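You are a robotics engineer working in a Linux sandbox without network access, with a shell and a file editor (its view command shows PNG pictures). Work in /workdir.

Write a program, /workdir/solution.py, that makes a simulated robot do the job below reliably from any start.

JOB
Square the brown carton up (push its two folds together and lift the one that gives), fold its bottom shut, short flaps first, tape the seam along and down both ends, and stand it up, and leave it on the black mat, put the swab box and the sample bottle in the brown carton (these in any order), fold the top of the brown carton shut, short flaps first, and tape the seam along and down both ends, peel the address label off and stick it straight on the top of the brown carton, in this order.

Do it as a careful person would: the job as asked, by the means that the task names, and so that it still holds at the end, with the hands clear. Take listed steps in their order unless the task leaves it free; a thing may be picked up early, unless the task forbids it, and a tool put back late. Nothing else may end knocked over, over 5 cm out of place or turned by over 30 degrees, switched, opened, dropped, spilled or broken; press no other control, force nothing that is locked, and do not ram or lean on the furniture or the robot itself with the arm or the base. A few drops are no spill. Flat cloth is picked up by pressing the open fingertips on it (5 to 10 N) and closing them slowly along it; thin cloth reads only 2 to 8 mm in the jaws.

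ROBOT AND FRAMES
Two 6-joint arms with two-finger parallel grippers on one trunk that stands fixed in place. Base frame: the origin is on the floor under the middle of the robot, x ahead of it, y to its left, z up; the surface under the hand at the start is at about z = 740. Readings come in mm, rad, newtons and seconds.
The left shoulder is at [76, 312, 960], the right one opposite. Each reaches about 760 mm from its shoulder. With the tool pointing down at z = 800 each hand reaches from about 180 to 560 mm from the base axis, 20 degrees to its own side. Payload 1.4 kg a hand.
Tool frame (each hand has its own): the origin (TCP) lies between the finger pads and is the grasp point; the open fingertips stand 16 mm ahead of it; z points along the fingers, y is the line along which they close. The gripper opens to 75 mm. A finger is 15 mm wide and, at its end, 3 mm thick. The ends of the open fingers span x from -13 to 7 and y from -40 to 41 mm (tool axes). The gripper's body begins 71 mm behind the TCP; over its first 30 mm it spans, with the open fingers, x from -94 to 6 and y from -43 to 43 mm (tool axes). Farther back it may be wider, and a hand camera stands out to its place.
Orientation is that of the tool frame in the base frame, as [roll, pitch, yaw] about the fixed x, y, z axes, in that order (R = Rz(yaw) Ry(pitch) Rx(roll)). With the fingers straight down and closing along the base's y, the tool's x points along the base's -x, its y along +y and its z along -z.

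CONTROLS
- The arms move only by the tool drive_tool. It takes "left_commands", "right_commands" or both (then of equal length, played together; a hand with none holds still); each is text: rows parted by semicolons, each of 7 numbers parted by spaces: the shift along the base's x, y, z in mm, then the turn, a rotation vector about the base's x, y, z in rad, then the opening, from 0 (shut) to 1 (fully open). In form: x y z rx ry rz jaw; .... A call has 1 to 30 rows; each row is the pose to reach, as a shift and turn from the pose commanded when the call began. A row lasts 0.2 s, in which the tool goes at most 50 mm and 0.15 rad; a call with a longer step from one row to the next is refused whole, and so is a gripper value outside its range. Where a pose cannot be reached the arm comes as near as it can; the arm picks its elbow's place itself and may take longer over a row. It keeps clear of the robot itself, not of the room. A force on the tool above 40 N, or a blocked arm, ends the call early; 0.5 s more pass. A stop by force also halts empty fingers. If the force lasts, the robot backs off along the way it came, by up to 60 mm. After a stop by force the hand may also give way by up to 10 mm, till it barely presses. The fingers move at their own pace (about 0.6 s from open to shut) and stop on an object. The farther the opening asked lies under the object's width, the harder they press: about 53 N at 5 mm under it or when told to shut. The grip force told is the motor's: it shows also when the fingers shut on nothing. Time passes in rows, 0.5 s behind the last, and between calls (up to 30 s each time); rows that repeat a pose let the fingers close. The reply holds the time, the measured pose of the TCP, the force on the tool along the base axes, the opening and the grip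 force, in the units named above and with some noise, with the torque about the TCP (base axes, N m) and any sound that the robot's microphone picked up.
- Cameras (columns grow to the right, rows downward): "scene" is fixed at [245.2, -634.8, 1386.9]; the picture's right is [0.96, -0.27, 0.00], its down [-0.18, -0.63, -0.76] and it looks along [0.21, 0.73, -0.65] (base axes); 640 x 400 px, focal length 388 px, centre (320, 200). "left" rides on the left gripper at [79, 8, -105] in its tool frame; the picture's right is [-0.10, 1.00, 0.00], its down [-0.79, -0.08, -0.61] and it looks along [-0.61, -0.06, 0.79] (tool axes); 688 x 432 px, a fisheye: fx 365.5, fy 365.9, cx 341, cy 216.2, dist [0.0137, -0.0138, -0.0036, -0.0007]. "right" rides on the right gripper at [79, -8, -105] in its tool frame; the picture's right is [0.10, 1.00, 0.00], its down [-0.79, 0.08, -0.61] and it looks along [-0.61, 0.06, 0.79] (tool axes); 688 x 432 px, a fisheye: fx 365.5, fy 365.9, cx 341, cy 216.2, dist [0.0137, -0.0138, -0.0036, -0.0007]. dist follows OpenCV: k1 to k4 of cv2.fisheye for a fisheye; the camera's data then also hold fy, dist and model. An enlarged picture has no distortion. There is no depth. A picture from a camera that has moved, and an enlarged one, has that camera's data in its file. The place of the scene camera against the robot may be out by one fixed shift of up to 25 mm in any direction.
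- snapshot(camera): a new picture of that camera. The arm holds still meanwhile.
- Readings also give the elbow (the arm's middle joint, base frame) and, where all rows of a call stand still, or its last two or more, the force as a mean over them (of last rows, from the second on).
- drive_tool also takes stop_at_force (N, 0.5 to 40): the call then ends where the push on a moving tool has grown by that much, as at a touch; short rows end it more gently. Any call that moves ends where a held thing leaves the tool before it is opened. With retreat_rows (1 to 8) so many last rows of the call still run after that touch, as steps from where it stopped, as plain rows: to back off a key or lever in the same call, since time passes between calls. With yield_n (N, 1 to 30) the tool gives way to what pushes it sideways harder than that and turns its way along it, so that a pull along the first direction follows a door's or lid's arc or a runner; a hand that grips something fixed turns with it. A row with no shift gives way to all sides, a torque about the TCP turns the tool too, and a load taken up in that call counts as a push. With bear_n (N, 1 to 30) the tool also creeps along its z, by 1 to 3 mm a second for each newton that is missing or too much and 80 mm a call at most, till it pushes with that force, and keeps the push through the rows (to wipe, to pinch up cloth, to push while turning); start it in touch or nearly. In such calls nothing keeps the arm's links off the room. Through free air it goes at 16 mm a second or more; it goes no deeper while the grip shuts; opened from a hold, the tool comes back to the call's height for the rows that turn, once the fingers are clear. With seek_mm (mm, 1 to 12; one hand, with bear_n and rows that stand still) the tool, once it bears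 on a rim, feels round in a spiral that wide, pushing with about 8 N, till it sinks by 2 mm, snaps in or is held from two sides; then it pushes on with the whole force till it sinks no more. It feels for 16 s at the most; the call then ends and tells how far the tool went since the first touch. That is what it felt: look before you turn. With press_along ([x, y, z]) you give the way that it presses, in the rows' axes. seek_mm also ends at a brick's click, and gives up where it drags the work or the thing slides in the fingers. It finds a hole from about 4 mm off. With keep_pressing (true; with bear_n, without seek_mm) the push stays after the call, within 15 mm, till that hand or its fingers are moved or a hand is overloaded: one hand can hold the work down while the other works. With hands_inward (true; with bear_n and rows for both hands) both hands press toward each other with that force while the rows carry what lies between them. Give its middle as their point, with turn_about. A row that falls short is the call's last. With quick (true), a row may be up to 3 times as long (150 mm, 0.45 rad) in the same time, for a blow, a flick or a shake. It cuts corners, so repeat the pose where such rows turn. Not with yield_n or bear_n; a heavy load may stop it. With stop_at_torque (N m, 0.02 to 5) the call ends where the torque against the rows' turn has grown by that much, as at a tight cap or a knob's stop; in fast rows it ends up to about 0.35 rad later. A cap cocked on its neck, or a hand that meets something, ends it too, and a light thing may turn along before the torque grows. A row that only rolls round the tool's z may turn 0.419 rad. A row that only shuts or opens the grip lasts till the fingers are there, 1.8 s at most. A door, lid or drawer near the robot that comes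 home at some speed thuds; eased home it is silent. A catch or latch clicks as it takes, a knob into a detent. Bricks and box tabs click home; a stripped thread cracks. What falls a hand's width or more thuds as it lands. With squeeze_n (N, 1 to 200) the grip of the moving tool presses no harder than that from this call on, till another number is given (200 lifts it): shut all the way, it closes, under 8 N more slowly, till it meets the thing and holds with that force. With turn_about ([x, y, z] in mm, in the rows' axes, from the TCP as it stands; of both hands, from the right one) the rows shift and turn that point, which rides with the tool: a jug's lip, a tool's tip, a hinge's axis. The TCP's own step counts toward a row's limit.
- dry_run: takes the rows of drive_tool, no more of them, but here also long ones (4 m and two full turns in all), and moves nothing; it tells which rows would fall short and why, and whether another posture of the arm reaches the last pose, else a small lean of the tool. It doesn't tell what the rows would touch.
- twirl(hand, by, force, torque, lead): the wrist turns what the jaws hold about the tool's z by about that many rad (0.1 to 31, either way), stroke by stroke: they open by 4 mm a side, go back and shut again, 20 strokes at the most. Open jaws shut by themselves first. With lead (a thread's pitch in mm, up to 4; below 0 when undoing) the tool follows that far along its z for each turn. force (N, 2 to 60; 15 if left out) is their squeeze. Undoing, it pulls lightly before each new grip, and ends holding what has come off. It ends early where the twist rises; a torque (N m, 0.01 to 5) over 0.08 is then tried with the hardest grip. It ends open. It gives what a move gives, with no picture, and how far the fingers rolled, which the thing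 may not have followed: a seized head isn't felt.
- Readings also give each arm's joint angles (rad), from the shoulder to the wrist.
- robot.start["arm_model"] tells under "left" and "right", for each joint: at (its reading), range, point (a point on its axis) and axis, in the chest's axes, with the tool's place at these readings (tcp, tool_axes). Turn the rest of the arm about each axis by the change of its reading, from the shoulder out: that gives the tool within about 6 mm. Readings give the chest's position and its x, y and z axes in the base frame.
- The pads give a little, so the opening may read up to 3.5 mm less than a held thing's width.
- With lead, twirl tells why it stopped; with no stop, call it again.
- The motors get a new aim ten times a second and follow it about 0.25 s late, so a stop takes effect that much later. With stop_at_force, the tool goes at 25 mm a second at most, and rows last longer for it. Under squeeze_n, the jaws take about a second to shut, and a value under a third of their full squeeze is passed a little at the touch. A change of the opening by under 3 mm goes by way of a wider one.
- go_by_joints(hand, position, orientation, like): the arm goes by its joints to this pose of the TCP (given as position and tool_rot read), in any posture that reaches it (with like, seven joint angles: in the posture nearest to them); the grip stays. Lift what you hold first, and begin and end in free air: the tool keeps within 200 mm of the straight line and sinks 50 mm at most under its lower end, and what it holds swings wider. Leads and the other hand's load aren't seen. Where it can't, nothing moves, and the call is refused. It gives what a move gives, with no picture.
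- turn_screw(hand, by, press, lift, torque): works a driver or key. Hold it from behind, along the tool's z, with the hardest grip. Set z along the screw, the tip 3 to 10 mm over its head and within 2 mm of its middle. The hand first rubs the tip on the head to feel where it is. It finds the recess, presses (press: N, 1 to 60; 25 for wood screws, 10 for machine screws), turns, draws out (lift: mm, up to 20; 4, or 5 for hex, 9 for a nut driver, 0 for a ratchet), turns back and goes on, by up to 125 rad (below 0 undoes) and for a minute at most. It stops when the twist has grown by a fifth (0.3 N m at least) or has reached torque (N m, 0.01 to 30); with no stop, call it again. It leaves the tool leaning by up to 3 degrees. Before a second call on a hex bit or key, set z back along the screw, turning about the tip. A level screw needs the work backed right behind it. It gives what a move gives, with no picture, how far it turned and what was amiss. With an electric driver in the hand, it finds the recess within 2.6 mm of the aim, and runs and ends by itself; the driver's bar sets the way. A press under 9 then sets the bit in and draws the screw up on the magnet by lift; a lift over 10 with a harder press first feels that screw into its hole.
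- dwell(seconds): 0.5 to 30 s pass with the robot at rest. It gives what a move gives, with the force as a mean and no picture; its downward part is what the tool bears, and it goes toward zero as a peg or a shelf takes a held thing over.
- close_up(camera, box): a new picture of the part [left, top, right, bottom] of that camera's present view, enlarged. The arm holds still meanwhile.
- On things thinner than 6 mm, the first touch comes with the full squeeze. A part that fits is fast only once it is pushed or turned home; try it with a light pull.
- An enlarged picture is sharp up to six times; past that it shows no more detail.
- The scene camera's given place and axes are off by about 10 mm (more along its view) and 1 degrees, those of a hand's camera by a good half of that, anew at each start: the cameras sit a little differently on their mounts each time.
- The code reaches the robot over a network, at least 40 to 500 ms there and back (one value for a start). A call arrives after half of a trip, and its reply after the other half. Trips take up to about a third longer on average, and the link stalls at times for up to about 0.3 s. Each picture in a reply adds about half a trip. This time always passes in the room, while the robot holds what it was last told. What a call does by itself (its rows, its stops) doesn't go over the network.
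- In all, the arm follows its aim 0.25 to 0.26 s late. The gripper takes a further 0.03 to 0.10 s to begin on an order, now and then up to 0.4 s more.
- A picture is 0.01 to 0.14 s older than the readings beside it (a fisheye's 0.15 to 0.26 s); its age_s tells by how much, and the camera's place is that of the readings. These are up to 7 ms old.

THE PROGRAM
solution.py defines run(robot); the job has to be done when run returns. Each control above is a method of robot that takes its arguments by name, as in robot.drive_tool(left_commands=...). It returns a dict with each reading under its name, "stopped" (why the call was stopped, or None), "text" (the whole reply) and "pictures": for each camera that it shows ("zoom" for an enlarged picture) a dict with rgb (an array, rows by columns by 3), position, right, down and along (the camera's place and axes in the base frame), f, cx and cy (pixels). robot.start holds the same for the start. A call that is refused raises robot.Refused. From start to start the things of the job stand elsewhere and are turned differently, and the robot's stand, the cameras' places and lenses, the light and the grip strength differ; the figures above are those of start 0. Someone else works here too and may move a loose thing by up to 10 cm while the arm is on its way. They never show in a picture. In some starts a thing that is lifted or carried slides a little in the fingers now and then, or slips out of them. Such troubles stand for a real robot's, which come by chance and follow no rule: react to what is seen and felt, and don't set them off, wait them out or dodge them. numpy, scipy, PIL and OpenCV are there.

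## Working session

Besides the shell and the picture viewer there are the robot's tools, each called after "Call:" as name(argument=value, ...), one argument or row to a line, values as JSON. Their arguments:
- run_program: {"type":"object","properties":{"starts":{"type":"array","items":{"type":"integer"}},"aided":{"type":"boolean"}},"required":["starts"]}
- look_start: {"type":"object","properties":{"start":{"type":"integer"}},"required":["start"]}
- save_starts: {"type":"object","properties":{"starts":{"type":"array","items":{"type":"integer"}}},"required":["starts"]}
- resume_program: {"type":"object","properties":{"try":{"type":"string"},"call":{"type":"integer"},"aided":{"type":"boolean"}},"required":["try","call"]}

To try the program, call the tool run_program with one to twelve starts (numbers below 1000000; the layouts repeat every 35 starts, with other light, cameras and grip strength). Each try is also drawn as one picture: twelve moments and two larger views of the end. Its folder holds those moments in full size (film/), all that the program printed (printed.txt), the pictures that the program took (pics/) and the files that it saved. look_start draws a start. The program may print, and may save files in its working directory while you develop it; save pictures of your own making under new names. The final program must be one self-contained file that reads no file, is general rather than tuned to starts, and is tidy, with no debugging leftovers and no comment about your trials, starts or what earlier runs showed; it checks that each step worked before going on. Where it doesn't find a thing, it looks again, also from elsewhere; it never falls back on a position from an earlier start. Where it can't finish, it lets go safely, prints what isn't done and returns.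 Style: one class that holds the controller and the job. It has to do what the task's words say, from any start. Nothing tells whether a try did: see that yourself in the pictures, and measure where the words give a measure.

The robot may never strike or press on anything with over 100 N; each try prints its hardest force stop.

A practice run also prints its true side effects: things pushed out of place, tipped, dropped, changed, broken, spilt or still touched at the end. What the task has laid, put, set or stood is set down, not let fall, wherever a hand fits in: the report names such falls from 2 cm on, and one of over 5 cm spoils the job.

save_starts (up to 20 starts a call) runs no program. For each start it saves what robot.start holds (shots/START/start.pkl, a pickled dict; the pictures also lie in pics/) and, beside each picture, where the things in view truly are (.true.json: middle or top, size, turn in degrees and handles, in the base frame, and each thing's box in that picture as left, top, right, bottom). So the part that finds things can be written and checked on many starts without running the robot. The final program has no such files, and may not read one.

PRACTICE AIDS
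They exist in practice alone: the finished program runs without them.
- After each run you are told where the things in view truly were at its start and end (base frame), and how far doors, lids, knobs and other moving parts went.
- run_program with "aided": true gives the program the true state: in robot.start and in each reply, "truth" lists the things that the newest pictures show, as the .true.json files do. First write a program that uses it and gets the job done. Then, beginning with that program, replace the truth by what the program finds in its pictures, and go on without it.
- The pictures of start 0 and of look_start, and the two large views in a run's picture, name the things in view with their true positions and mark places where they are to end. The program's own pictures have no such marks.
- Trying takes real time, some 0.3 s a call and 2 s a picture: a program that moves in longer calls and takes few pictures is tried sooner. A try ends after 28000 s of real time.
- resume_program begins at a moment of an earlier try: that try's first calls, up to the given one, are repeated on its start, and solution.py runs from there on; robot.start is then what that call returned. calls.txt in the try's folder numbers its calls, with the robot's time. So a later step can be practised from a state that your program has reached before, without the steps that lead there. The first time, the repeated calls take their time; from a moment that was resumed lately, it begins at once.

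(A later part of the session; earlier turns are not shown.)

Call:
run_program(
  starts=[0,2,3,4,6,7,9,10,11,12,13,14],
  aided=true,
)

```text
start 0: the program ran to its end; ended at 1346 s after 523 calls; force stops 0; side effects: none; picture: runs/088_start0/film.png
truly, at the start (base frame, mm): brown carton middle [382.0, -87.0, 744.0], turned -94.0 degrees; black mat top [435.0, -50.0, 742.0], turned -90.0 degrees; swab box middle [465.0, 234.0, 760.0], turned 28.0 degrees; brown carton inside top [338.0, -84.0, 815.0], turned -94.0 degrees; sample bottle middle [322.0, 204.0, 777.0], turned -44.0 degrees; address label middle [591.0, 230.0, 815.0], turned -86.0 degrees; brown carton left bottom flap middle [302.0, -51.0, 750.0], turned to 0.0 degrees (shut 90.0, open 0.0); brown carton front bottom flap middle [296.0, -81.0, 744.0], turned to 0.0 degrees (shut 90.0, open 0.0); brown carton left wall middle [384.0, -57.0, 750.0], turned to 2.0 degrees (shut 90.0, open 0.0); brown carton back bottom flap middle [287.0, -221.0, 753.0], turned to 0.0 degrees (shut 90.0, open 0.0); brown carton back wall middle [373.0, -226.0, 753.0], turned to 178.0 degrees (shut 90.0, open 0.0); brown carton right bottom flap middle [289.0, -251.0, 746.0], turned to -0.0 degrees (shut 90.0, open 0.0); brown carton left top flap middle [467.0, -62.0, 750.0], turned to 0.0 degrees (shut 90.0, open 0.0); brown carton right wall middle [372.0, -257.0, 746.0], turned to 2.0 degrees (shut 90.0, open 0.0); brown carton front top flap middle [469.0, -92.0, 744.0], turned to 0.0 degrees (shut 90.0, open 0.0); brown carton back top flap middle [460.0, -232.0, 753.0], turned to 0.0 degrees (shut 90.0, open 0.0)
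truly, at the end (base frame, mm): brown carton middle [510.0, -53.0, 794.0], turned -84.0 degrees; address label middle [437.0, -66.0, 847.0], turned -174.0 degrees; brown carton right top flap middle [444.0, -129.0, 841.0], turned to 90.5 degrees (shut 90.0, open 0.0); brown carton right wall middle [449.0, -164.0, 794.0], turned to 87.2 degrees (shut 90.0, open 0.0); brown carton back top flap middle [403.0, -70.0, 845.0], turned to 90.3 degrees (shut 90.0, open 0.0); brown carton back wall middle [368.0, -73.0, 794.0], turned to 92.8 degrees (shut 90.0, open 0.0); green tea towel middle [408.0, -526.0, 757.0]; red tape gun middle [501.0, -379.0, 769.0], turned 2.0 degrees; brown carton front top flap middle [474.0, -56.0, 845.0], turned to 90.3 degrees (shut 90.0, open 0.0); brown carton left wall middle [428.0, 38.0, 794.0], turned to 87.2 degrees (shut 90.0, open 0.0); brown carton left top flap middle [434.0, 3.0, 841.0], turned to 90.0 degrees (shut 90.0, open 0.0)
truly, parts that move: brown carton left bottom flap turns from 90 (shut) to 0 (open) degrees: 0 at the start, 0 to 151.7 on the way, 89.7 at the end; brown carton front bottom flap turns from 90 (shut) to 0 (open) degrees: 0 at the start, -1 to 90.4 on the way, 90 at the end; brown carton left wall turns from 90 (shut) to 0 (open) degrees: 2 at the start, 2 to 135 on the way, 87.2 at the end; brown carton back bottom flap turns from 90 (shut) to 0 (open) degrees: 0 at the start, -1.3 to 90.4 on the way, 90 at the end; brown carton back wall turns from 90 (shut) to 0 (open) degrees: 178 at the start, 45 to 178 on the way, 92.8 at the end; brown carton right bottom flap turns from 90 (shut) to 0 (open) degrees: -0 at the start, -0 to 151.4 on the way, 89.7 at the end; brown carton left top flap turns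 from 90 (shut) to 0 (open) degrees: 0 at the start, -1.5 to 136.4 on the way, 90 at the end; brown carton right wall turns from 90 (shut) to 0 (open) degrees: 2 at the start, 2 to 135 on the way, 87.2 at the end

start 2: the program ran to its end; ended at 555 s after 209 calls; force stops 7, the hardest at 52 N; side effects: tape gun is still touched; picture: runs/088_start2/film.png
truly, at the start (base frame, mm): black mat top [485.0, 0.0, 742.0], turned -90.0 degrees; swab box middle [448.0, 270.0, 760.0], turned -179.0 degrees; brown carton inside top [435.0, 70.0, 815.0], turned -90.0 degrees; sample bottle middle [358.0, 228.0, 777.0], turned -94.0 degrees; address label middle [640.0, 275.0, 815.0], turned -90.0 degrees; brown carton back bottom flap middle [394.0, -70.0, 753.0], turned to 0.0 degrees (shut 90.0, open 0.0); brown carton front bottom flap middle [394.0, 70.0, 744.0], turned to 0.0 degrees (shut 90.0, open 0.0); brown carton left bottom flap middle [398.0, 100.0, 750.0], turned to 0.0 degrees (shut 90.0, open 0.0); brown carton back wall middle [480.0, -70.0, 753.0], turned to 178.0 degrees (shut 90.0, open 0.0); brown carton right wall middle [480.0, -100.0, 746.0], turned to 2.0 degrees (shut 90.0, open 0.0); brown carton left wall middle [480.0, 100.0, 750.0], turned to 2.0 degrees (shut 90.0, open 0.0); brown carton back top flap middle [566.0, -70.0, 753.0], turned to 0.0 degrees (shut 90.0, open 0.0); brown carton front top flap middle [566.0, 70.0, 744.0], turned to 0.0 degrees (shut 90.0, open 0.0); brown carton left top flap middle [562.0, 100.0, 750.0], turned to 0.0 degrees (shut 90.0, open 0.0); red tape gun middle [514.0, -296.0, 769.0], turned 10.0 degrees; label feeder middle [666.0, 275.0, 777.0], turned -90.0 degrees
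truly, at the end (base frame, mm): brown carton middle [405.0, -71.0, 863.0], turned -86.0 degrees; swab box middle [448.0, 270.0, 760.0], turned -179.0 degrees; sample bottle middle [358.0, 228.0, 777.0], turned -94.0 degrees; address label middle [640.0, 275.0, 815.0], turned -90.0 degrees; red tape gun middle [393.0, -255.0, 770.0], turned -42.0 degrees; brown carton right top flap middle [484.0, -166.0, 781.0], turned to 0.3 degrees (shut 90.0, open 0.0); brown carton right wall middle [484.0, -167.0, 863.0], turned to 90.0 degrees (shut 90.0, open 0.0); brown carton front top flap middle [405.0, -71.0, 777.0], turned to -0.3 degrees (shut 90.0, open 0.0); brown carton right bottom flap middle [481.0, -131.0, 911.0], turned to 88.7 degrees (shut 90.0, open 0.0); brown carton front bottom flap middle [433.0, -69.0, 936.0], turned to 52.7 degrees (shut 90.0, open 0.0); green tea towel middle [454.0, -471.0, 755.0]; brown carton back top flap middle [547.0, -60.0, 777.0], turned to 1.7 degrees (shut 90.0, open 0.0); brown carton back wall middle [548.0, -59.0, 863.0], turned to 90.0 degrees (shut 90.0, open 0.0); brown carton back bottom flap middle [520.0, -62.0, 936.0], turned to 52.4 degrees (shut 90.0, open 0.0); brown carton left bottom flap middle [471.0, 1.0, 910.0], turned to 90.3 degrees (shut 90.0, open 0.0); brown carton left top flap middle [469.0, 36.0, 781.0], turned to 0.0 degrees (shut 90.0, open 0.0)
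truly, parts that move: brown carton back bottom flap turns from 90 (shut) to 0 (open) degrees: 0 at the start, 0 to 90.1 on the way, 52.4 at the end; brown carton front bottom flap turns from 90 (shut) to 0 (open) degrees: 0 at the start, 0 to 90.3 on the way, 52.7 at the end; brown carton left bottom flap turns from 90 (shut) to 0 (open) degrees: 0 at the start, 0 to 150.5 on the way, 90.3 at the end; brown carton back wall turns from 90 (shut) to 0 (open) degrees: 178 at the start, 45 to 178 on the way, 90 at the end; brown carton right wall turns from 90 (shut) to 0 (open) degrees: 2 at the start, 2 to 135 on the way, 90 at the end; brown carton left wall turns from 90 (shut) to 0 (open) degrees: 2 at the start, 2 to 135 on the way, 90 at the end; brown carton back top flap turns from 90 (shut) to 0 (open) degrees: 0 at the start, 0 to 4.2 on the way, 1.7 at the end; brown carton front top flap turns from 90 (shut) to 0 (open) degrees: 0 at the start, -2.6 to 0.5 on the way, -0.3 at the end

start 3: the program did not end by itself; ended at 78 s after 35 calls; force stops 0; side effects: none; picture: runs/088_start3/film.png
truly, at the start (base frame, mm): brown carton middle [380.0, 70.0, 744.0], turned -90.0 degrees; black mat top [385.0, 0.0, 742.0], turned -90.0 degrees; swab box middle [307.0, 259.0, 760.0], turned 50.0 degrees; brown carton inside top [335.0, 70.0, 815.0], turned -90.0 degrees; sample bottle middle [425.0, 329.0, 777.0], turned 29.0 degrees; address label middle [540.0, 275.0, 815.0], turned -90.0 degrees; brown carton back bottom flap middle [294.0, -70.0, 753.0], turned to 0.0 degrees (shut 90.0, open 0.0); brown carton front bottom flap middle [294.0, 70.0, 744.0], turned to 0.0 degrees (shut 90.0, open 0.0); brown carton right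 bottom flap middle [298.0, -100.0, 746.0], turned to -0.0 degrees (shut 90.0, open 0.0); brown carton left bottom flap middle [298.0, 100.0, 750.0], turned to 0.0 degrees (shut 90.0, open 0.0); brown carton back wall middle [380.0, -70.0, 753.0], turned to 178.0 degrees (shut 90.0, open 0.0); brown carton right wall middle [380.0, -100.0, 746.0], turned to 2.0 degrees (shut 90.0, open 0.0); brown carton left wall middle [380.0, 100.0, 750.0], turned to 2.0 degrees (shut 90.0, open 0.0); brown carton back top flap middle [466.0, -70.0, 753.0], turned to 0.0 degrees (shut 90.0, open 0.0); brown carton left top flap middle [462.0, 100.0, 750.0], turned to 0.0 degrees (shut 90.0, open 0.0); brown carton right top flap middle [462.0, -100.0, 746.0], turned to -0.0 degrees (shut 90.0, open 0.0)
truly, at the end (base frame, mm): brown carton middle [380.0, 70.0, 744.0], turned -90.0 degrees; black mat top [385.0, 0.0, 742.0], turned -90.0 degrees; swab box middle [307.0, 259.0, 760.0], turned 50.0 degrees; brown carton inside top [335.0, 70.0, 815.0], turned -90.0 degrees; sample bottle middle [425.0, 329.0, 777.0], turned 29.0 degrees; address label middle [540.0, 275.0, 815.0], turned -90.0 degrees; brown carton right wall middle [380.0, -100.0, 746.0], turned to 2.0 degrees (shut 90.0, open 0.0); brown carton right bottom flap middle [298.0, -100.0, 746.0], turned to -0.0 degrees (shut 90.0, open 0.0); brown carton left bottom flap middle [298.0, 100.0, 750.0], turned to 0.0 degrees (shut 90.0, open 0.0); brown carton left wall middle [380.0, 100.0, 750.0], turned to 2.0 degrees (shut 90.0, open 0.0); brown carton back wall middle [380.0, -70.0, 753.0], turned to 178.0 degrees (shut 90.0, open 0.0); brown carton back bottom flap middle [294.0, -70.0, 753.0], turned to 0.0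 degrees (shut 90.0, open 0.0); brown carton front bottom flap middle [294.0, 70.0, 744.0], turned to 0.0 degrees (shut 90.0, open 0.0); red tape gun middle [414.0, -296.0, 769.0], turned 10.0 degrees; brown carton right top flap middle [462.0, -100.0, 746.0], turned to -0.0 degrees (shut 90.0, open 0.0); brown carton left top flap middle [462.0, 100.0, 750.0], turned to 0.0 degrees (shut 90.0, open 0.0)
truly, parts that move: brown carton back bottom flap turns from 90 (shut) to 0 (open) degrees: 0 at the start, 0 to 0 on the way, 0 at the end; brown carton front bottom flap turns from 90 (shut) to 0 (open) degrees: 0 at the start, 0 to 0 on the way, 0 at the end; brown carton right bottom flap turns from 90 (shut) to 0 (open) degrees: -0 at the start, -0 to -0 on the way, -0 at the end; brown carton left bottom flap turns from 90 (shut) to 0 (open) degrees: 0 at the start, 0 to 0 on the way, 0 at the end; brown carton back wall turns from 90 (shut) to 0 (open) degrees: 178 at the start, 178 to 178 on the way, 178 at the end; brown carton right wall turns from 90 (shut) to 0 (open) degrees: 2 at the start, 2 to 2 on the way, 2 at the end; brown carton left wall turns from 90 (shut) to 0 (open) degrees: 2 at the start, 2 to 2 on the way, 2 at the end; brown carton back top flap turns from 90 (shut) to 0 (open) degrees: 0 at the start, 0 to 0 on the way, 0 at the end

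start 4: the program ran to its end; ended at 1626 s after 598 calls; force stops 0; side effects: none; picture: runs/088_start4/film.png
truly, at the start (base frame, mm): brown carton middle [435.0, -67.0, 744.0], turned -32.0 degrees; black mat top [435.0, -50.0, 742.0], turned -90.0 degrees; swab box middle [457.0, 215.0, 760.0], turned 145.0 degrees; brown carton inside top [412.0, -105.0, 815.0], turned -32.0 degrees; sample bottle middle [325.0, 238.0, 777.0], turned 128.0 degrees; address label middle [610.0, 200.0, 815.0], turned -69.0 degrees; brown carton left bottom flap middle [366.0, -121.0, 750.0], turned to 0.0 degrees (shut 90.0, open 0.0); brown carton left wall middle [410.0, -51.0, 750.0], turned to 2.0 degrees (shut 90.0, open 0.0); brown carton front bottom flap middle [390.0, -140.0, 744.0], turned to 0.0 degrees (shut 90.0, open 0.0); brown carton left top flap middle [453.0, 19.0, 750.0], turned to 0.0 degrees (shut 90.0, open 0.0); brown carton front top flap middle [481.0, 7.0, 744.0], turned to 0.0 degrees (shut 90.0, open 0.0); brown carton back bottom flap middle [509.0, -214.0, 753.0], turned to 0.0 degrees (shut 90.0, open 0.0); brown carton back wall middle [554.0, -140.0, 753.0], turned to 178.0 degrees (shut 90.0, open 0.0); red tape gun middle [458.0, -343.0, 769.0], turned 10.0 degrees; brown carton back top flap middle [600.0, -67.0, 753.0], turned to 0.0 degrees (shut 90.0, open 0.0)
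truly, at the end (base frame, mm): brown carton middle [509.0, -49.0, 794.0], turned -84.0 degrees; address label middle [610.0, 200.0, 815.0], turned -69.0 degrees; red tape gun middle [446.0, -352.0, 769.0], turned 16.0 degrees; brown carton right top flap middle [444.0, -122.0, 840.0], turned to 92.2 degrees (shut 90.0, open 0.0); brown carton right wall middle [448.0, -158.0, 794.0], turned to 89.4 degrees (shut 90.0, open 0.0); brown carton back top flap middle [402.0, -61.0, 845.0], turned to 90.5 degrees (shut 90.0, open 0.0); green tea towel middle [408.0, -526.0, 757.0]; brown carton back wall middle [366.0, -64.0, 794.0], turned to 90.6 degrees (shut 90.0, open 0.0); brown carton front top flap middle [473.0, -52.0, 845.0], turned to 90.3 degrees (shut 90.0, open 0.0); brown carton left wall middle [427.0, 45.0, 794.0], turned to 89.4 degrees (shut 90.0, open 0.0); brown carton left top flap middle [431.0, 9.0, 840.0], turned to 91.5 degrees (shut 90.0, open 0.0)
truly, parts that move: brown carton left bottom flap turns from 90 (shut) to 0 (open) degrees: 0 at the start, 0 to 149.9 on the way, 89.7 at the end; brown carton left wall turns from 90 (shut) to 0 (open) degrees: 2 at the start, 2 to 135 on the way, 89.4 at the end; brown carton front bottom flap turns from 90 (shut) to 0 (open) degrees: 0 at the start, 0 to 90.5 on the way, 90 at the end; brown carton left top flap turns from 90 (shut) to 0 (open) degrees: 0 at the start, -3.3 to 136.3 on the way, 91.5 at the end; brown carton front top flap turns from 90 (shut) to 0 (open) degrees: 0 at the start, -1.9 to 90.4 on the way, 90.3 at the end; brown carton back bottom flap turns from 90 (shut) to 0 (open) degrees: 0 at the start, 0 to 90.4 on the way, 90 at the end; brown carton back wall turns from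 90 (shut) to 0 (open) degrees: 178 at the start, 45 to 178 on the way, 90.6 at the end; brown carton back top flap turns from 90 (shut) to 0 (open) degrees: 0 at the start, 0 to 90.5 on the way, 90.5 at the end

start 6: the program did not end by itself; ended at 56 s after 28 calls; force stops 0; side effects: none; picture: runs/088_start6/film.png
truly, at the start (base frame, mm): brown carton middle [321.0, 80.0, 744.0], turned -84.0 degrees; black mat top [335.0, 0.0, 742.0], turned -90.0 degrees; swab box middle [353.0, 259.0, 760.0], turned -20.0 degrees; brown carton inside top [277.0, 75.0, 815.0], turned -84.0 degrees; sample bottle middle [221.0, 312.0, 777.0], turned -179.0 degrees; address label middle [526.0, 285.0, 815.0], turned -92.0 degrees; brown carton back bottom flap middle [249.0, -68.0, 753.0], turned to 0.0 degrees (shut 90.0, open 0.0); brown carton back wall middle [335.0, -59.0, 753.0], turned to 178.0 degrees (shut 90.0, open 0.0); brown carton right bottom flap middle [256.0, -98.0, 746.0], turned to -0.0 degrees (shut 90.0, open 0.0); brown carton front bottom flap middle [235.0, 71.0, 744.0], turned to 0.0 degrees (shut 90.0, open 0.0); brown carton left bottom flap middle [236.0, 101.0, 750.0], turned to 0.0 degrees (shut 90.0, open 0.0); brown carton right wall middle [339.0, -90.0, 746.0], turned to 2.0 degrees (shut 90.0, open 0.0); brown carton left wall middle [318.0, 110.0, 750.0], turned to 2.0 degrees (shut 90.0, open 0.0); brown carton back top flap middle [421.0, -50.0, 753.0], turned to 0.0 degrees (shut 90.0, open 0.0); brown carton right top flap middle [420.0, -81.0, 746.0], turned to -0.0 degrees (shut 90.0, open 0.0); brown carton front top flap middle [407.0, 89.0, 744.0], turned to 0.0 degrees (shut 90.0, open 0.0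)
truly, at the end (base frame, mm): brown carton middle [321.0, 80.0, 744.0], turned -84.0 degrees; black mat top [335.0, 0.0, 742.0], turned -90.0 degrees; swab box middle [353.0, 259.0, 760.0], turned -20.0 degrees; brown carton inside top [277.0, 75.0, 815.0], turned -84.0 degrees; sample bottle middle [221.0, 312.0, 777.0], turned -179.0 degrees; address label middle [526.0, 285.0, 815.0], turned -92.0 degrees; brown carton left bottom flap middle [236.0, 101.0, 750.0], turned to 0.0 degrees (shut 90.0, open 0.0); brown carton front bottom flap middle [235.0, 71.0, 744.0], turned to 0.0 degrees (shut 90.0, open 0.0); brown carton left wall middle [318.0, 110.0, 750.0], turned to 2.0 degrees (shut 90.0, open 0.0); brown carton back bottom flap middle [249.0, -68.0, 753.0], turned to 0.0 degrees (shut 90.0, open 0.0); brown carton right bottom flap middle [256.0, -98.0, 746.0], turned to -0.0 degrees (shut 90.0, open 0.0); brown carton left top flap middle [400.0, 118.0, 750.0], turned to 0.0 degrees (shut 90.0, open 0.0); brown carton back wall middle [335.0, -59.0, 753.0], turned to 178.0 degrees (shut 90.0, open 0.0); brown carton right wall middle [339.0, -90.0, 746.0], turned to 2.0 degrees (shut 90.0, open 0.0); brown carton front top flap middle [407.0, 89.0, 744.0], turned to 0.0 degrees (shut 90.0, open 0.0); brown carton back top flap middle [421.0, -50.0, 753.0], turned to 0.0 degrees (shut 90.0, open 0.0)
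truly, parts that move: brown carton back bottom flap turns from 90 (shut) to 0 (open) degrees: 0 at the start, 0 to 0 on the way, 0 at the end; brown carton back wall turns from 90 (shut) to 0 (open) degrees: 178 at the start, 178 to 178 on the way, 178 at the end; brown carton right bottom flap turns from 90 (shut) to 0 (open) degrees: -0 at the start, -0 to -0 on the way, -0 at the end; brown carton front bottom flap turns from 90 (shut) to 0 (open) degrees: 0 at the start, 0 to 0 on the way, 0 at the end; brown carton left bottom flap turns from 90 (shut) to 0 (open) degrees: 0 at the start, 0 to 0 on the way, 0 at the end; brown carton right wall turns from 90 (shut) to 0 (open) degrees: 2 at the start, 2 to 2 on the way, 2 at the end; brown carton left wall turns from 90 (shut) to 0 (open) degrees: 2 at the start, 2 to 2 on the way, 2 at the end; brown carton back top flap turns from 90 (shut) to 0 (open) degrees: 0 at the start, 0 to 0 on the way, 0 at the end

start 7: the program ran to its end; ended at 1446 s after 547 calls; force stops 0; side effects: lab label is still touched; picture: runs/088_start7/film.png
truly, at the start (base frame, mm): brown carton middle [402.0, -6.0, 744.0], turned -91.0 degrees; black mat top [385.0, 0.0, 742.0], turned -90.0 degrees; swab box middle [379.0, 278.0, 760.0], turned 112.0 degrees; brown carton inside top [357.0, -5.0, 815.0], turned -91.0 degrees; sample bottle middle [251.0, 243.0, 777.0], turned -80.0 degrees; address label middle [564.0, 248.0, 815.0], turned -73.0 degrees; brown carton back bottom flap middle [313.0, -144.0, 753.0], turned to 0.0 degrees (shut 90.0, open 0.0); brown carton front bottom flap middle [316.0, -4.0, 744.0], turned to 0.0 degrees (shut 90.0, open 0.0); brown carton left bottom flap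 middle [320.0, 26.0, 750.0], turned to 0.0 degrees (shut 90.0, open 0.0); brown carton back wall middle [400.0, -146.0, 753.0], turned to 178.0 degrees (shut 90.0, open 0.0); brown carton left wall middle [403.0, 24.0, 750.0], turned to 2.0 degrees (shut 90.0, open 0.0); brown carton back top flap middle [486.0, -147.0, 753.0], turned to 0.0 degrees (shut 90.0, open 0.0); brown carton left top flap middle [485.0, 23.0, 750.0], turned to 0.0 degrees (shut 90.0, open 0.0); brown carton front top flap middle [488.0, -7.0, 744.0], turned to 0.0 degrees (shut 90.0, open 0.0); label feeder middle [588.0, 256.0, 777.0], turned -73.0 degrees; red tape gun middle [466.0, -333.0, 769.0], turned 0.0 degrees
truly, at the end (base frame, mm): brown carton middle [511.0, -61.0, 794.0], turned -85.0 degrees; black mat top [385.0, 0.0, 742.0], turned -90.0 degrees; address label middle [214.0, 366.0, 939.0], turned -167.0 degrees; green tea towel middle [358.0, -476.0, 757.0]; brown carton right top flap middle [445.0, -137.0, 841.0], turned to 90.9 degrees (shut 90.0, open 0.0); brown carton right wall middle [449.0, -172.0, 794.0], turned to 87.5 degrees (shut 90.0, open 0.0); brown carton back top flap middle [404.0, -77.0, 845.0], turned to 90.3 degrees (shut 90.0, open 0.0); red tape gun middle [464.0, -334.0, 769.0], turned 1.0 degrees; brown carton back wall middle [369.0, -80.0, 794.0], turned to 92.5 degrees (shut 90.0, open 0.0); brown carton front top flap middle [476.0, -65.0, 845.0], turned to 90.2 degrees (shut 90.0, open 0.0); brown carton left top flap middle [435.0, -5.0, 841.0], turned to 90.0 degrees (shut 90.0, open 0.0); brown carton left wall middle [430.0, 31.0, 794.0], turned to 87.5 degrees (shut 90.0, open 0.0); red cloth middle [327.0, -662.0, 757.0]; label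 feeder middle [588.0, 256.0, 777.0], turned -72.0 degrees
truly, parts that move: brown carton back bottom flap turns from 90 (shut) to 0 (open) degrees: 0 at the start, 0 to 90.4 on the way, 90 at the end; brown carton front bottom flap turns from 90 (shut) to 0 (open) degrees: 0 at the start, 0 to 90.4 on the way, 90 at the end; brown carton left bottom flap turns from 90 (shut) to 0 (open) degrees: 0 at the start, 0 to 149.7 on the way, 89.7 at the end; brown carton back wall turns from 90 (shut) to 0 (open) degrees: 178 at the start, 45 to 178 on the way, 92.5 at the end; brown carton left wall turns from 90 (shut) to 0 (open) degrees: 2 at the start, 2 to 135 on the way, 87.5 at the end; brown carton back top flap turns from 90 (shut) to 0 (open) degrees: 0 at the start, -0.1 to 90.4 on the way, 90.3 at the end; brown carton left top flap turns from 90 (shut) to 0 (open) degrees: 0 at the start, -1.2 to 136.4 on the way, 90 at the end; brown carton front top flap turns from 90 (shut) to 0 (open) degrees: 0 at the start, -1.5 to 90.4 on the way, 90.2 at the end

start 9: the program did not end by itself; ended at 62 s after 36 calls; force stops 0; side effects: none; picture: runs/088_start9/film.png
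truly, at the start (base frame, mm): brown carton middle [437.0, -39.0, 744.0], turned -91.0 degrees; black mat top [435.0, -50.0, 742.0], turned -90.0 degrees; swab box middle [478.0, 220.0, 760.0], turned -127.0 degrees; brown carton inside top [392.0, -38.0, 815.0], turned -91.0 degrees; sample bottle middle [366.0, 220.0, 777.0], turned 110.0 degrees; address label middle [590.0, 225.0, 815.0], turned -90.0 degrees; brown carton front bottom flap middle [351.0, -37.0, 744.0], turned to 0.0 degrees (shut 90.0, open 0.0); brown carton left bottom flap middle [355.0, -7.0, 750.0], turned to 0.0 degrees (shut 90.0, open 0.0); brown carton back bottom flap middle [348.0, -177.0, 753.0], turned to 0.0 degrees (shut 90.0, open 0.0); brown carton left wall middle [438.0, -9.0, 750.0], turned to 2.0 degrees (shut 90.0, open 0.0); brown carton back wall middle [435.0, -179.0, 753.0], turned to 178.0 degrees (shut 90.0, open 0.0); brown carton right wall middle [434.0, -209.0, 746.0], turned to 2.0 degrees (shut 90.0, open 0.0); brown carton left top flap middle [520.0, -10.0, 750.0], turned to 0.0 degrees (shut 90.0, open 0.0); brown carton front top flap middle [523.0, -40.0, 744.0], turned to 0.0 degrees (shut 90.0, open 0.0); brown carton back top flap middle [521.0, -180.0, 753.0], turned to 0.0 degrees (shut 90.0, open 0.0); red tape gun middle [464.0, -348.0, 769.0], turned 11.0 degrees
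truly, at the end (base frame, mm): brown carton middle [371.0, -12.0, 744.0], turned -84.0 degrees; black mat top [435.0, -50.0, 742.0], turned -90.0 degrees; swab box middle [478.0, 220.0, 760.0], turned -127.0 degrees; brown carton inside top [326.0, -17.0, 815.0], turned -84.0 degrees; sample bottle middle [366.0, 220.0, 777.0], turned 110.0 degrees; address label middle [590.0, 225.0, 815.0], turned -90.0 degrees; brown carton back wall middle [386.0, -151.0, 753.0], turned to 178.0 degrees (shut 90.0, open 0.0); brown carton back bottom flap middle [300.0, -161.0, 753.0], turned to 0.0 degrees (shut 90.0, open 0.0); brown carton left bottom flap middle [285.0, 9.0, 750.0], turned to 0.0 degrees (shut 90.0, open 0.0); brown carton left wall middle [367.0, 18.0, 750.0], turned to 2.0 degrees (shut 90.0, open 0.0); brown carton back top flap middle [472.0, -142.0, 753.0], turned to 0.0 degrees (shut 90.0, open 0.0); brown carton front bottom flap middle [285.0, -22.0, 744.0], turned to 0.1 degrees (shut 90.0, open 0.0); brown carton left top flap middle [449.0, 27.0, 750.0], turned to 0.0 degrees (shut 90.0, open 0.0); brown carton front top flap middle [456.0, -3.0, 744.0], turned to 0.1 degrees (shut 90.0, open 0.0); red tape gun middle [464.0, -348.0, 769.0], turned 11.0 degrees; label feeder middle [616.0, 225.0, 777.0], turned -90.0 degrees
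truly, parts that move: brown carton front bottom flap turns from 90 (shut) to 0 (open) degrees: 0 at the start, 0 to 0.1 on the way, 0.1 at the end; brown carton left bottom flap turns from 90 (shut) to 0 (open) degrees: 0 at the start, 0 to 0 on the way, 0 at the end; brown carton back bottom flap turns from 90 (shut) to 0 (open) degrees: 0 at the start, 0 to 0 on the way, 0 at the end; brown carton left wall turns from 90 (shut) to 0 (open) degrees: 2 at the start, 2 to 2 on the way, 2 at the end; brown carton back wall turns from 90 (shut) to 0 (open) degrees: 178 at the start, 178 to 178 on the way, 178 at the end; brown carton right wall turns from 90 (shut) to 0 (open) degrees: 2 at the start, 2 to 2 on the way, 2 at the end; brown carton left top flap turns from 90 (shut) to 0 (open) degrees: 0 at the start, 0 to 0 on the way, 0 at the end; brown carton front top flap turns from 90 (shut) to 0 (open) degrees: 0 at the start, 0 to 0.1 on the way, 0.1 at the end

start 10: the simulator could not run this start; take another

start 11: the program ran to its end; ended at 1144 s after 449 calls; force stops 0; side effects: none; picture: runs/088_start11/film.png
truly, at the start (base frame, mm): brown carton middle [509.0, -41.0, 744.0], turned -118.0 degrees; black mat top [485.0, -50.0, 742.0], turned -90.0 degrees; swab box middle [504.0, 236.0, 760.0], turned 103.0 degrees; brown carton inside top [470.0, -20.0, 815.0], turned -118.0 degrees; sample bottle middle [418.0, 257.0, 777.0], turned -122.0 degrees; address label middle [618.0, 231.0, 815.0], turned -97.0 degrees; brown carton back bottom flap middle [367.0, -123.0, 753.0], turned to 0.0 degrees (shut 90.0, open 0.0); brown carton right bottom flap middle [356.0, -152.0, 746.0], turned to -0.0 degrees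 (shut 90.0, open 0.0); brown carton back wall middle [443.0, -164.0, 753.0], turned to 178.0 degrees (shut 90.0, open 0.0); brown carton right wall middle [429.0, -191.0, 746.0], turned to 2.0 degrees (shut 90.0, open 0.0); brown carton front bottom flap middle [433.0, 0.0, 744.0], turned to 0.0 degrees (shut 90.0, open 0.0); brown carton left bottom flap middle [450.0, 25.0, 750.0], turned to 0.0 degrees (shut 90.0, open 0.0); brown carton back top flap middle [519.0, -205.0, 753.0], turned to 0.0 degrees (shut 90.0, open 0.0); brown carton right top flap middle [501.0, -230.0, 746.0], turned to -0.0 degrees (shut 90.0, open 0.0); brown carton left wall middle [523.0, -14.0, 750.0], turned to 2.0 degrees (shut 90.0, open 0.0); brown carton front top flap middle [585.0, -82.0, 744.0], turned to 0.0 degrees (shut 90.0, open 0.0)
truly, at the end (base frame, mm): brown carton middle [522.0, -46.0, 794.0], turned -84.0 degrees; address label middle [618.0, 231.0, 815.0], turned -97.0 degrees; brown carton right top flap middle [456.0, -122.0, 841.0], turned to 90.2 degrees (shut 90.0, open 0.0); brown carton right wall middle [461.0, -158.0, 794.0], turned to 87.3 degrees (shut 90.0, open 0.0); brown carton back top flap middle [416.0, -63.0, 845.0], turned to 90.4 degrees (shut 90.0, open 0.0); brown carton back wall middle [380.0, -67.0, 794.0], turned to 92.7 degrees (shut 90.0, open 0.0); green tea towel middle [458.0, -526.0, 757.0]; brown carton front top flap middle [487.0, -49.0, 845.0], turned to 90.3 degrees (shut 90.0, open 0.0); brown carton left wall middle [441.0, 45.0, 794.0], turned to 87.3 degrees (shut 90.0, open 0.0); brown carton left top flap middle [446.0, 10.0, 841.0], turned to 90.3 degrees (shut 90.0, open 0.0)
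truly, parts that move: brown carton back bottom flap turns from 90 (shut) to 0 (open) degrees: 0 at the start, 0 to 90.4 on the way, 90 at the end; brown carton right bottom flap turns from 90 (shut) to 0 (open) degrees: -0 at the start, -0 to 148.9 on the way, 89.7 at the end; brown carton back wall turns from 90 (shut) to 0 (open) degrees: 178 at the start, 45 to 178 on the way, 92.7 at the end; brown carton right wall turns from 90 (shut) to 0 (open) degrees: 2 at the start, 2 to 135 on the way, 87.3 at the end; brown carton front bottom flap turns from 90 (shut) to 0 (open) degrees: 0 at the start, 0 to 90.4 on the way, 90 at the end; brown carton left bottom flap turns from 90 (shut) to 0 (open) degrees: 0 at the start, 0 to 150.5 on the way, 89.7 at the end; brown carton back top flap turns from 90 (shut) to 0 (open) degrees: 0 at the start, -0.2 to 90.4 on the way, 90.4 at the end; brown carton right top flap turns from 90 (shut) to 0 (open) degrees: -0 at the start, -0 to 148.5 on the way, 90.2 at the end

start 12: the simulator could not run this start; take another

start 13: the program ran to its end; ended at 2268 s after 1002 calls; force stops 0; side effects: none; picture: runs/088_start13/film.png
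truly, at the start (base frame, mm): brown carton middle [445.0, -35.0, 744.0], turned -81.0 degrees; black mat top [435.0, -50.0, 742.0], turned -90.0 degrees; swab box middle [464.0, 232.0, 760.0], turned 136.0 degrees; brown carton inside top [401.0, -42.0, 815.0], turned -81.0 degrees; sample bottle middle [365.0, 214.0, 777.0], turned -14.0 degrees; address label middle [597.0, 224.0, 815.0], turned -92.0 degrees; brown carton front bottom flap middle [360.0, -48.0, 744.0], turned to 0.0 degrees (shut 90.0, open 0.0); brown carton back bottom flap middle [381.0, -186.0, 753.0], turned to 0.0 degrees (shut 90.0, open 0.0); brown carton left bottom flap middle [359.0, -18.0, 750.0], turned to 0.0 degrees (shut 90.0, open 0.0); brown carton right bottom flap middle [389.0, -215.0, 746.0], turned to -0.0 degrees (shut 90.0, open 0.0); brown carton left wall middle [441.0, -5.0, 750.0], turned to 2.0 degrees (shut 90.0, open 0.0); brown carton back wall middle [466.0, -173.0, 753.0], turned to 178.0 degrees (shut 90.0, open 0.0); brown carton right wall middle [471.0, -203.0, 746.0], turned to 2.0 degrees (shut 90.0, open 0.0); brown carton left top flap middle [522.0, 7.0, 750.0], turned to 0.0 degrees (shut 90.0, open 0.0); brown carton front top flap middle [531.0, -22.0, 744.0], turned to 0.0 degrees (shut 90.0, open 0.0); brown carton back top flap middle [552.0, -160.0, 753.0], turned to 0.0 degrees (shut 90.0, open 0.0)
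truly, at the end (base frame, mm): brown carton middle [520.0, -55.0, 794.0], turned -85.0 degrees; address label middle [450.0, -63.0, 847.0], turned -175.0 degrees; brown carton right top flap middle [454.0, -127.0, 840.0], turned to 91.7 degrees (shut 90.0, open 0.0); red tape gun middle [457.0, -357.0, 769.0], turned 9.0 degrees; brown carton right wall middle [457.0, -163.0, 794.0], turned to 89.3 degrees (shut 90.0, open 0.0); brown carton back top flap middle [413.0, -65.0, 845.0], turned to 90.4 degrees (shut 90.0, open 0.0); brown carton back wall middle [377.0, -68.0, 794.0], turned to 90.7 degrees (shut 90.0, open 0.0); green tea towel middle [408.0, -526.0, 757.0]; brown carton front top flap middle [485.0, -57.0, 845.0], turned to 90.4 degrees (shut 90.0, open 0.0); brown carton left wall middle [440.0, 40.0, 794.0], turned to 89.3 degrees (shut 90.0, open 0.0); brown carton left top flap middle [443.0, 5.0, 840.0], turned to 91.6 degrees (shut 90.0, open 0.0)
truly, parts that move: brown carton front bottom flap turns from 90 (shut) to 0 (open) degrees: 0 at the start, 0 to 90.4 on the way, 90 at the end; brown carton back bottom flap turns from 90 (shut) to 0 (open) degrees: 0 at the start, 0 to 90.4 on the way, 90 at the end; brown carton left bottom flap turns from 90 (shut) to 0 (open) degrees: 0 at the start, 0 to 149.9 on the way, 89.7 at the end; brown carton right bottom flap turns from 90 (shut) to 0 (open) degrees: -0 at the start, -0 to 151.1 on the way, 89.7 at the end; brown carton left wall turns from 90 (shut) to 0 (open) degrees: 2 at the start, 2 to 135 on the way, 89.3 at the end; brown carton back wall turns from 90 (shut) to 0 (open) degrees: 178 at the start, 45 to 178 on the way, 90.7 at the end; brown carton right wall turns from 90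 (shut) to 0 (open) degrees: 2 at the start, 2 to 135 on the way, 89.3 at the end; brown carton left top flap turns from 90 (shut) to 0 (open) degrees: 0 at the start, -1.5 to 152.5 on the way, 91.6 at the end

start 14: the simulator could not run this start; take another
```

```bash
cd /workdir; G='TROUBLE|END|Not done|^   \[.*[^p]$|^mat|held gun' W=170 N=16 ./logs
```

```text
== 088_start0
mat(5 15 1.9) flat(3 -4 0.9) apex (-7 -5 8 -7) (-27 2.3 -10 6) gun(4 0.7 1.1) box(5 -0.1 0.0) bottle(3.0 -0.4 0.0) label(4 0.3 1.2)
178 held gun (0.0 0.0 0.0) -2.5 -2.0 -2.9 C=[391 -56 863] y-83 BB=51 FB=52 LB=91 
389 held gun (0.0 0.0 0.0) 3.0 -9 -9 C=[518 -32 794] y-84 BT=52 FT=53 LT~88 RT=90
408 held gun (0.0 0.0 0.0) 0.1 -0.1 0.3 C=[518 -32 794] y-84 BT=52 FT=53 LT~88 RT=90
END calls 523 cpu 159 time 1345.9 troubles 0
== 088_start2
TROUBLE drive<move<_dmove<lower<put<take_gun<tape<close RuntimeError('a move was cut short: stopped in row 2 (right hand): the force on the tool passed its limit at 40 N 
   [164] stopped in row 2 (right hand): the force on the tool passed its limit at 40 N (the readings are from after the stop); the commanded pose is now the measured one 
TROUBLE drive<move<_dmove<lower<put<put_away RuntimeError('a move was cut short: stopped in row 2 (right hand): the force on the tool passed its limit at 40 N (the readin
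   [173] stopped in row 2 (right hand): the force on the tool passed its limit at 41 N (the readings are from after the stop); the commanded pose is now the measured one 
TROUBLE drive<move<_dmove<lower<put<put_away RuntimeError('a move was cut short: stopped in row 2 (right hand): the force on the tool passed its limit at 41 N (the readin
   [182] stopped in row 3 (right hand): the force on the tool passed its limit at 47 N (the readings are from after the stop); the commanded pose is now the measured one 
TROUBLE drive<move<_dmove<lower<put<put_away RuntimeError('a move was cut short: stopped in row 3 (right hand): the force on the tool passed its limit at 47 N (the readin
TROUBLE travel<peer<find<pick<return_gun<give_up RuntimeError('the right hand is not free')
Not done: fold and tape the long bottom flaps; stand the carton up; put the swab box in; put the sample bottle in; slide the carton back; fold the short top flaps; fold a
   [192] stopped in row 3 (right hand): the force on the tool passed its limit at 52 N (the readings are from after the stop); the commanded pose is now the measured one 
TROUBLE drive<move<_dmove<lower<put<put_away RuntimeError('a move was cut short: stopped in row 3 (right hand): the force on the tool passed its limit at 52 N (the readin
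   [201] stopped in row 3 (right hand): the force on the tool passed its limit at 47 N (the readings are from after the stop); the commanded pose is now the measured one 
TROUBLE drive<move<_dmove<lower<put<put_away RuntimeError('a move was cut short: stopped in row 3 (right hand): the force on the tool passed its limit at 47 N (the readin
   [209] stopped in row 3 (right hand): the force on the tool passed its limit at 51 N (the readings are from after the stop); the commanded pose is now the measured one 
TROUBLE drive<move<_dmove<lower<put<put_away RuntimeError('a move was cut short: stopped in row 3 (right hand): the force on the tool passed its limit at 51 N (the readin
END calls 209 cpu 126 time 555.1 troubles 8
== 088_start3
mat(6 -2.6 -0.4) flat(1.0 -0.8 0.5) apex (1.0 -12 1.2 -12) (-10 -0.7 -4 1.3) gun(1.6 0.3 0.0) box(2.6 1.8 -0.3) bottle(2.2 1.3 -0.0) label(2.6 0.9 0.2)
== 088_start4
mat(10 -6 -0.8) flat(1.6 -0.7 0.6) apex (9 -6 12 -8) (-10 14 -12 15) gun(1.2 1.4 2.0) box(2.1 0.3 -1.0) bottle(0.7 1.7 -0.0) label(2.6 -0.0 0.6)
154 held gun (0.0 0.0 0.0) -2.9 -1.8 -0.2 C=[393 -71 863] y-85 BB=52 FB=52 RB=91
367 held gun (0.0 0.0 0.0) -2.5 -1.2 -0.4 C=[519 -58 794] y-84 BT=52 FT=53 LT=87 RT=90
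TROUBLE peel<label RuntimeError('the label does not stay in its place')
TROUBLE peel<label RuntimeError('the label does not stay in its place')
TROUBLE peel<label RuntimeError('the label does not stay in its place')
TROUBLE peel<label RuntimeError('the label does not stay in its place')
TROUBLE peel<label RuntimeError('the label does not stay in its place')
Not done: stick the label on
END calls 598 cpu 179 time 1626.4 troubles 5
== 088_start6
mat(-2.0 9 1.4) flat(1.3 -4 0.1) apex (-2.6 -3 -0.2 -3) (8 5 12 4) gun(-1.1 -1.2 0.5) box(3 -0.7 -1.2) bottle(2.6 2.3 0.0) label(4 -2.6 -0.4)
== 088_start7
mat(6 6 0.8) flat(1.4 -3 -0.2) apex (-1.2 -23 2.1 -23) (-10 0.8 -11 0.5) gun(0.4 -2.7 -0.1) box(7 1.2 -2.4) bottle(6 1.2 0.0) label(7 0.1 1.3)
137 held gun (0.0 0.0 0.0) -0.3 0.3 -1.7 C=[379 -66 863] y-85 BB=52 FB=52 RB=91
345 held gun (0.0 0.0 0.0) -0.3 0.3 -2.0 C=[513 -52 794] y-85 BT=52 FT=53 LT~88 RT=91
TROUBLE peel<label RuntimeError('the label does not stay in its place')
TROUBLE peel<label RuntimeError('the label does not stay in its place')
   [499] stopped in row 8 (left hand): the held thing left the tool; the commanded pose is now the measured one (-12 29 140 -44 24 -104) (-10 -22 118 74 0.2 0.1) (-11 24 
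TROUBLE drive<move<_dmove<peel<label RuntimeError('a move was cut short: stopped in row 8 (left hand): the held thing left the tool; the commanded pose is now the measure
TROUBLE label RuntimeError('the label does not lie straight on the top')
TROUBLE locate<peel<label RuntimeError('the label is not in sight')
Not done: stick the label on
END calls 547 cpu 167 time 1445.8 troubles 5
== 088_start9
mat(-4 -2.1 -0.6) flat(1.2 -3 -0.3) apex (-0.8 -2.5 3.0 -5) (2.8 -0.8 9 -1.4) gun(-1.3 -1.6 3) box(11 -0.8 -2.1) bottle(9 3 -0.0) label(10 -2.3 0.0)
== 088_start10
== 088_start11
   [391] heard: thud
   [391] stopped in row 21 (right hand): the held thing left the tool; the commanded pose is now the measured one (25 -15 106 78 -0.1 0.3) (65 30 83 -27 -59 -19) (25 -15 
TROUBLE drive<travel<put<tape<close RuntimeError('a move was cut short: stopped in row 21 (right hand): the held thing left the tool; the commanded pose is now the measur
TROUBLE peer<find RuntimeError('the right camera finds no free view')
TROUBLE peer<find<pick<stage_gun<take_gun<tape<close RuntimeError('the right camera finds no free view')
TROUBLE peer<find RuntimeError('the right camera finds no free view')
TROUBLE peer<find<pick<stage_gun<take_gun<tape<close RuntimeError('the right camera finds no free view')
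TROUBLE peer<find RuntimeError('the right camera finds no free view')
TROUBLE peer<find<pick<stage_gun<take_gun<tape<close RuntimeError('the right camera finds no free view')
TROUBLE peer<find RuntimeError('the right camera finds no free view')
TROUBLE peer<find<pick<stage_gun<take_gun<tape<close RuntimeError('the right camera finds no free view')
TROUBLE peer<find RuntimeError('the right camera finds no free view')
TROUBLE peer<find<pick<return_gun<give_up RuntimeError('the right camera finds no free view')
Not done: fold and tape the long top flaps; leave the carton on the mat; put the tape gun back; stick the label on
TROUBLE peer<find RuntimeError('the right camera finds no free view')
END calls 449 cpu 150 time 1143.9 troubles 12
== 088_start12
mat(-2.3 6 0.7) flat(1.2 -5 0.4) apex (7 0.9 10 -1.3) (-1.3 2.8 2.1 4) gun(1.4 0.5 1.2) box(4 -1.2 -1.5) bottle(6 -1.1 0.0) label(5 -1.8 -0.2)
== 088_start13
601 held gun (0.0 0.0 0.0) -2.4 -11 -10 C=[518 -59 794] y-86 BT=52 FT=53 LT~91 RT=88
621 held gun (0.0 0.0 0.0) -4 -14 -11 C=[518 -59 794] y-86 BT=52 FT=53 LT~91 RT=88
642 held gun (0.0 0.0 0.0) -3 -2.8 -6 C=[518 -59 794] y-86 BT=52 FT=53 LT~91 RT=88
TROUBLE tape_along<tape<close RuntimeError('the tape does not follow the roller')
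692 held gun (0.0 0.0 0.0) -3 -12 -10 C=[518 -58 794] y-86 BT=90 FT=90 LT=91 RT~90
712 held gun (0.0 0.0 0.0) -4 -14 -10 C=[518 -58 794] y-86 BT=90 FT=90 LT=91 RT~90
732 held gun (0.0 0.0 0.0) -4 -14 -11 C=[518 -58 794] y-86 BT=90 FT=90 LT=91 RT~90
753 held gun (0.0 0.0 0.0) -1.7 -14 -11 C=[518 -58 794] y-86 BT=90 FT=90 LT=91 RT~90
772 held gun (0.0 0.0 0.0) -2.4 -9 -9 C=[518 -58 794] y-86 BT=90 FT=90 LT=91 RT~90
TROUBLE take_gun<tape<close RuntimeError('the tape gun keeps sliding in the fingers')
801 held gun (0.0 0.0 0.0) -4 -10 -8 C=[518 -58 794] y-86 BT=90 FT=90 LT=91 RT~90
821 held gun (0.0 0.0 0.0) -0.1 -0.3 1.9 C=[518 -58 794] y-86 BT=90 FT=90 LT=91 RT~90
TROUBLE locate<peel<label RuntimeError('the label is not in sight')
TROUBLE label RuntimeError('the label does not lie straight on the top')
TROUBLE locate<peel<label RuntimeError('the label is not in sight')
END calls 1002 cpu 188 time 2268.3 troubles 7
== 088_start14
```

```bash
cd /workdir && free -m; dmesg 2>/dev/null | grep -i -E "oom|killed" | tail -5; tail -3 runs/088_start3/printed.txt runs/088_start9/printed.txt runs/088_start12/printed.txt; cat src/d7_label.py
```

```text
               total        used        free      shared  buff/cache   available
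Mem:            3984         331        3449          13         427        3653
Swap:              0           0           0
    # ------------------------------------------------------------------------- labelling

    def peel(self):
        """Takes the label by the end that stands off its feeder, and draws it off upward.

        The shut fingers point at the feeder's edge, so that the label bends up there and is not kinked.
        """
        def stops(pitch, heading, across):
            x, z = -10 * sin(pitch), 10 * cos(pitch) + 2
            stages = ((-80, 70, 0.4), (-45, 15, 0.4), (-38, 0, 0.4), (x - 1, 1, 0.4), (x, z, 0.15), (x, z, 0),
                      (52, 113, 0), (15, 150, 0))
            return [on(self.places["label"], at(vec(FEEDER_EDGE, across, heading), vec(x, 0, 815 + z)),
                       rz(heading) @ leaning(1, pitch, 0) @ rz(-90), jaw) for x, z, jaw in stages]

        self.park("right")
        for _ in range(4):
            settings, leeway = self.choose(lambda *settings: self.leeway({"left": stops(*settings)}, ["label"]),
                                           (58, 0, 0), (38, 0, -24), (66, 14, 0), 12)
            self.trace("plan", settings, leeway)
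            self.travel("left", stops(*settings)[0], hold=1)
            if self.locate("left", "label"):
                break
        else:
            raise RuntimeError("the label does not stay in its place")
        way = stops(*settings)
        self.move(15, left=way[1])
        self.reach(10, left=way[2])
        self.reach(6, left=way[3])
        self.trace("at label")
        self.move(2, 1, left=way[4])
        self.trace("half")
        self.drive({"left": [self.arms["left"].ordered] * 4}, {"left": [0.1, 0.05, 0.02, 0]}, 4, squeeze_n=200)
        self.trace("shut")
        self.move(7, left=way[6:])
        self.arms["left"].cargo = grid((-20, 20), [0], (35, 65, 95), [24])
        self.trace("peeled")

    def see_label(self):
        """How the label hangs in the left hand, as the right camera sees it: its offset, its free length, its turn."""
        arm, pose = self.arms["left"], self.pose("left")
        cargo, arm.cargo = arm.cargo, arm.cargo[:0]
        view = self.look("right", self.where("left", 125 * Z), distance=(250, 350), steep=(35, 70), inward=(55, 110))
        arm.cargo = cargo

        def corners(x):
            across, free, turn, droop = np.moveaxis(x[..., None], -2, 0)
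            sheet = vec(np.array([-1, 1, 1, -1] * 2) * LABEL_SIZE[1] / 2, 0, free * np.array([0, 0, 1, 1] * 2))
            sheet = sheet @ back(rx(droop[..., 0]) @ ry(turn[..., 0])) + across[..., None] * X
            return pose.p + (TIP + sheet) @ pose.R.T

        found = climb(lambda x: cover(view, "white", project(view.eye, corners(x))[:, None]),
                      vec(0, 100, 0, 0), (40, 15, 25, 25), self.rng)[0]
        share = fill([view], [("white", corners(found), 1)], ZERO)[0]
        self.trace("held label", [view], [("white", corners(found), 1)], ZERO, found, share)
        if share < 0.6:
            arm.cargo = cargo[:0]
            raise RuntimeError("the label is not in the hand")
        return found[:3]

    def pad(self, side, y, z=0, force=0):
        """Shut fingertips over the middle line of the carton's top."""
        return on(self.places["carton"], vec(0, y, TOP + z), leaning(side, 12, 40), 0, -force * Z)

    def stick(self):
        """Lowers the label on the top, free end first; the right hand presses that, and the left one slips off."""
        place, R = self.places["carton"], rz(-90) @ leaning(1, 62, 0) @ rz(-90)
        hover = on(place, vec(0, 10, TOP + 100), R, 0)
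        self.travel("left", hover)
        self.reach(left=hover)
        across, free, turn = self.see_label()

        def tips(z, out=0, jaw=0):
            y = np.sqrt(free ** 2 - min(z, 62) ** 2 * (out == 0)) - LABEL_SIZE[0] / 2 - 2 + out
            return on(place, vec(0, y, TOP + z), R @ ry(-turn), jaw, point=TIP + across * X)

        self.travel("right", self.pad(-1, -75, 70))
        self.reach(10, left=tips(78))
        self.move(5, 2, left=[tips(z) for z in (62, 48, 34, 20, 9)])
        self.trace("label down")
        self.reach(within=3, right=self.pad(-1, -28, 22))
        self.move(6, 3, right=[self.pad(-1, -28), self.pad(-1, -28, force=10)])
        self.release("left", 0.12)
        self.move(5, left=[tips(z, out, 0.12) for z, out in ((10, 14), (12, 29), (15, 49), (35, 74))])
        self.move(8, right=[self.pad(-1, -28), self.pad(-1, -28, 45)])
        self.trace("label free")

    def smooth(self):
        """Presses the label's middle, then wipes it toward both ends at once, so that the carton is not dragged."""
        self.bring(left=self.pad(1, 70, 45), right=self.pad(-1, -28, 45))
        self.reach(within=3, right=self.pad(-1, 0, 15))
        self.move(5, right=[self.pad(-1, 0, z, force) for z, force in ((0, 0), (0, 10), (0, 10), (0, 0), (15, 0))])
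        self.reach(within=3, **both(lambda side: self.pad(side, 20 * side, 15)))
        stroke = ((20, 0, 0), (20, 0, 8), (54, 0, 8), (54, 0, 0), (60, 45, 0))
        self.move(5, 1, **both(lambda side: [self.pad(side, y * side, z, force) for y, z, force in stroke]))

    def label_on_top(self):
        """Looks at the carton; gives the label's place in the carton's frame, or None if it is not on the top."""
        self.see_carton(SHUT)
        carton, shape = self.places["carton"], [("white", block(*LABEL_SIZE[::-1], TOP, TOP), 1)]
        place = self.fit(self.views, shape, carton, (50, 60, 40))[0]
        self.trace("label", self.views, shape, place, (place - carton) @ rz(carton[2]), fill(self.views, shape, place))
        return (place - carton) @ rz(carton[2]) if fill(self.views, shape, place)[0] > 0.6 else None

    def label(self):
        left = self.arms["left"]
        if not len(left.cargo) and self.label_on_top() is None:
            self.peel()
        if len(left.cargo):
            self.stick()
        self.smooth()
        off = self.label_on_top()
        if off is None or (np.abs(off) > (33, 44, 8)).any():
            raise RuntimeError("the label does not lie straight on the top")
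tail: option used in invalid context -- 3
```

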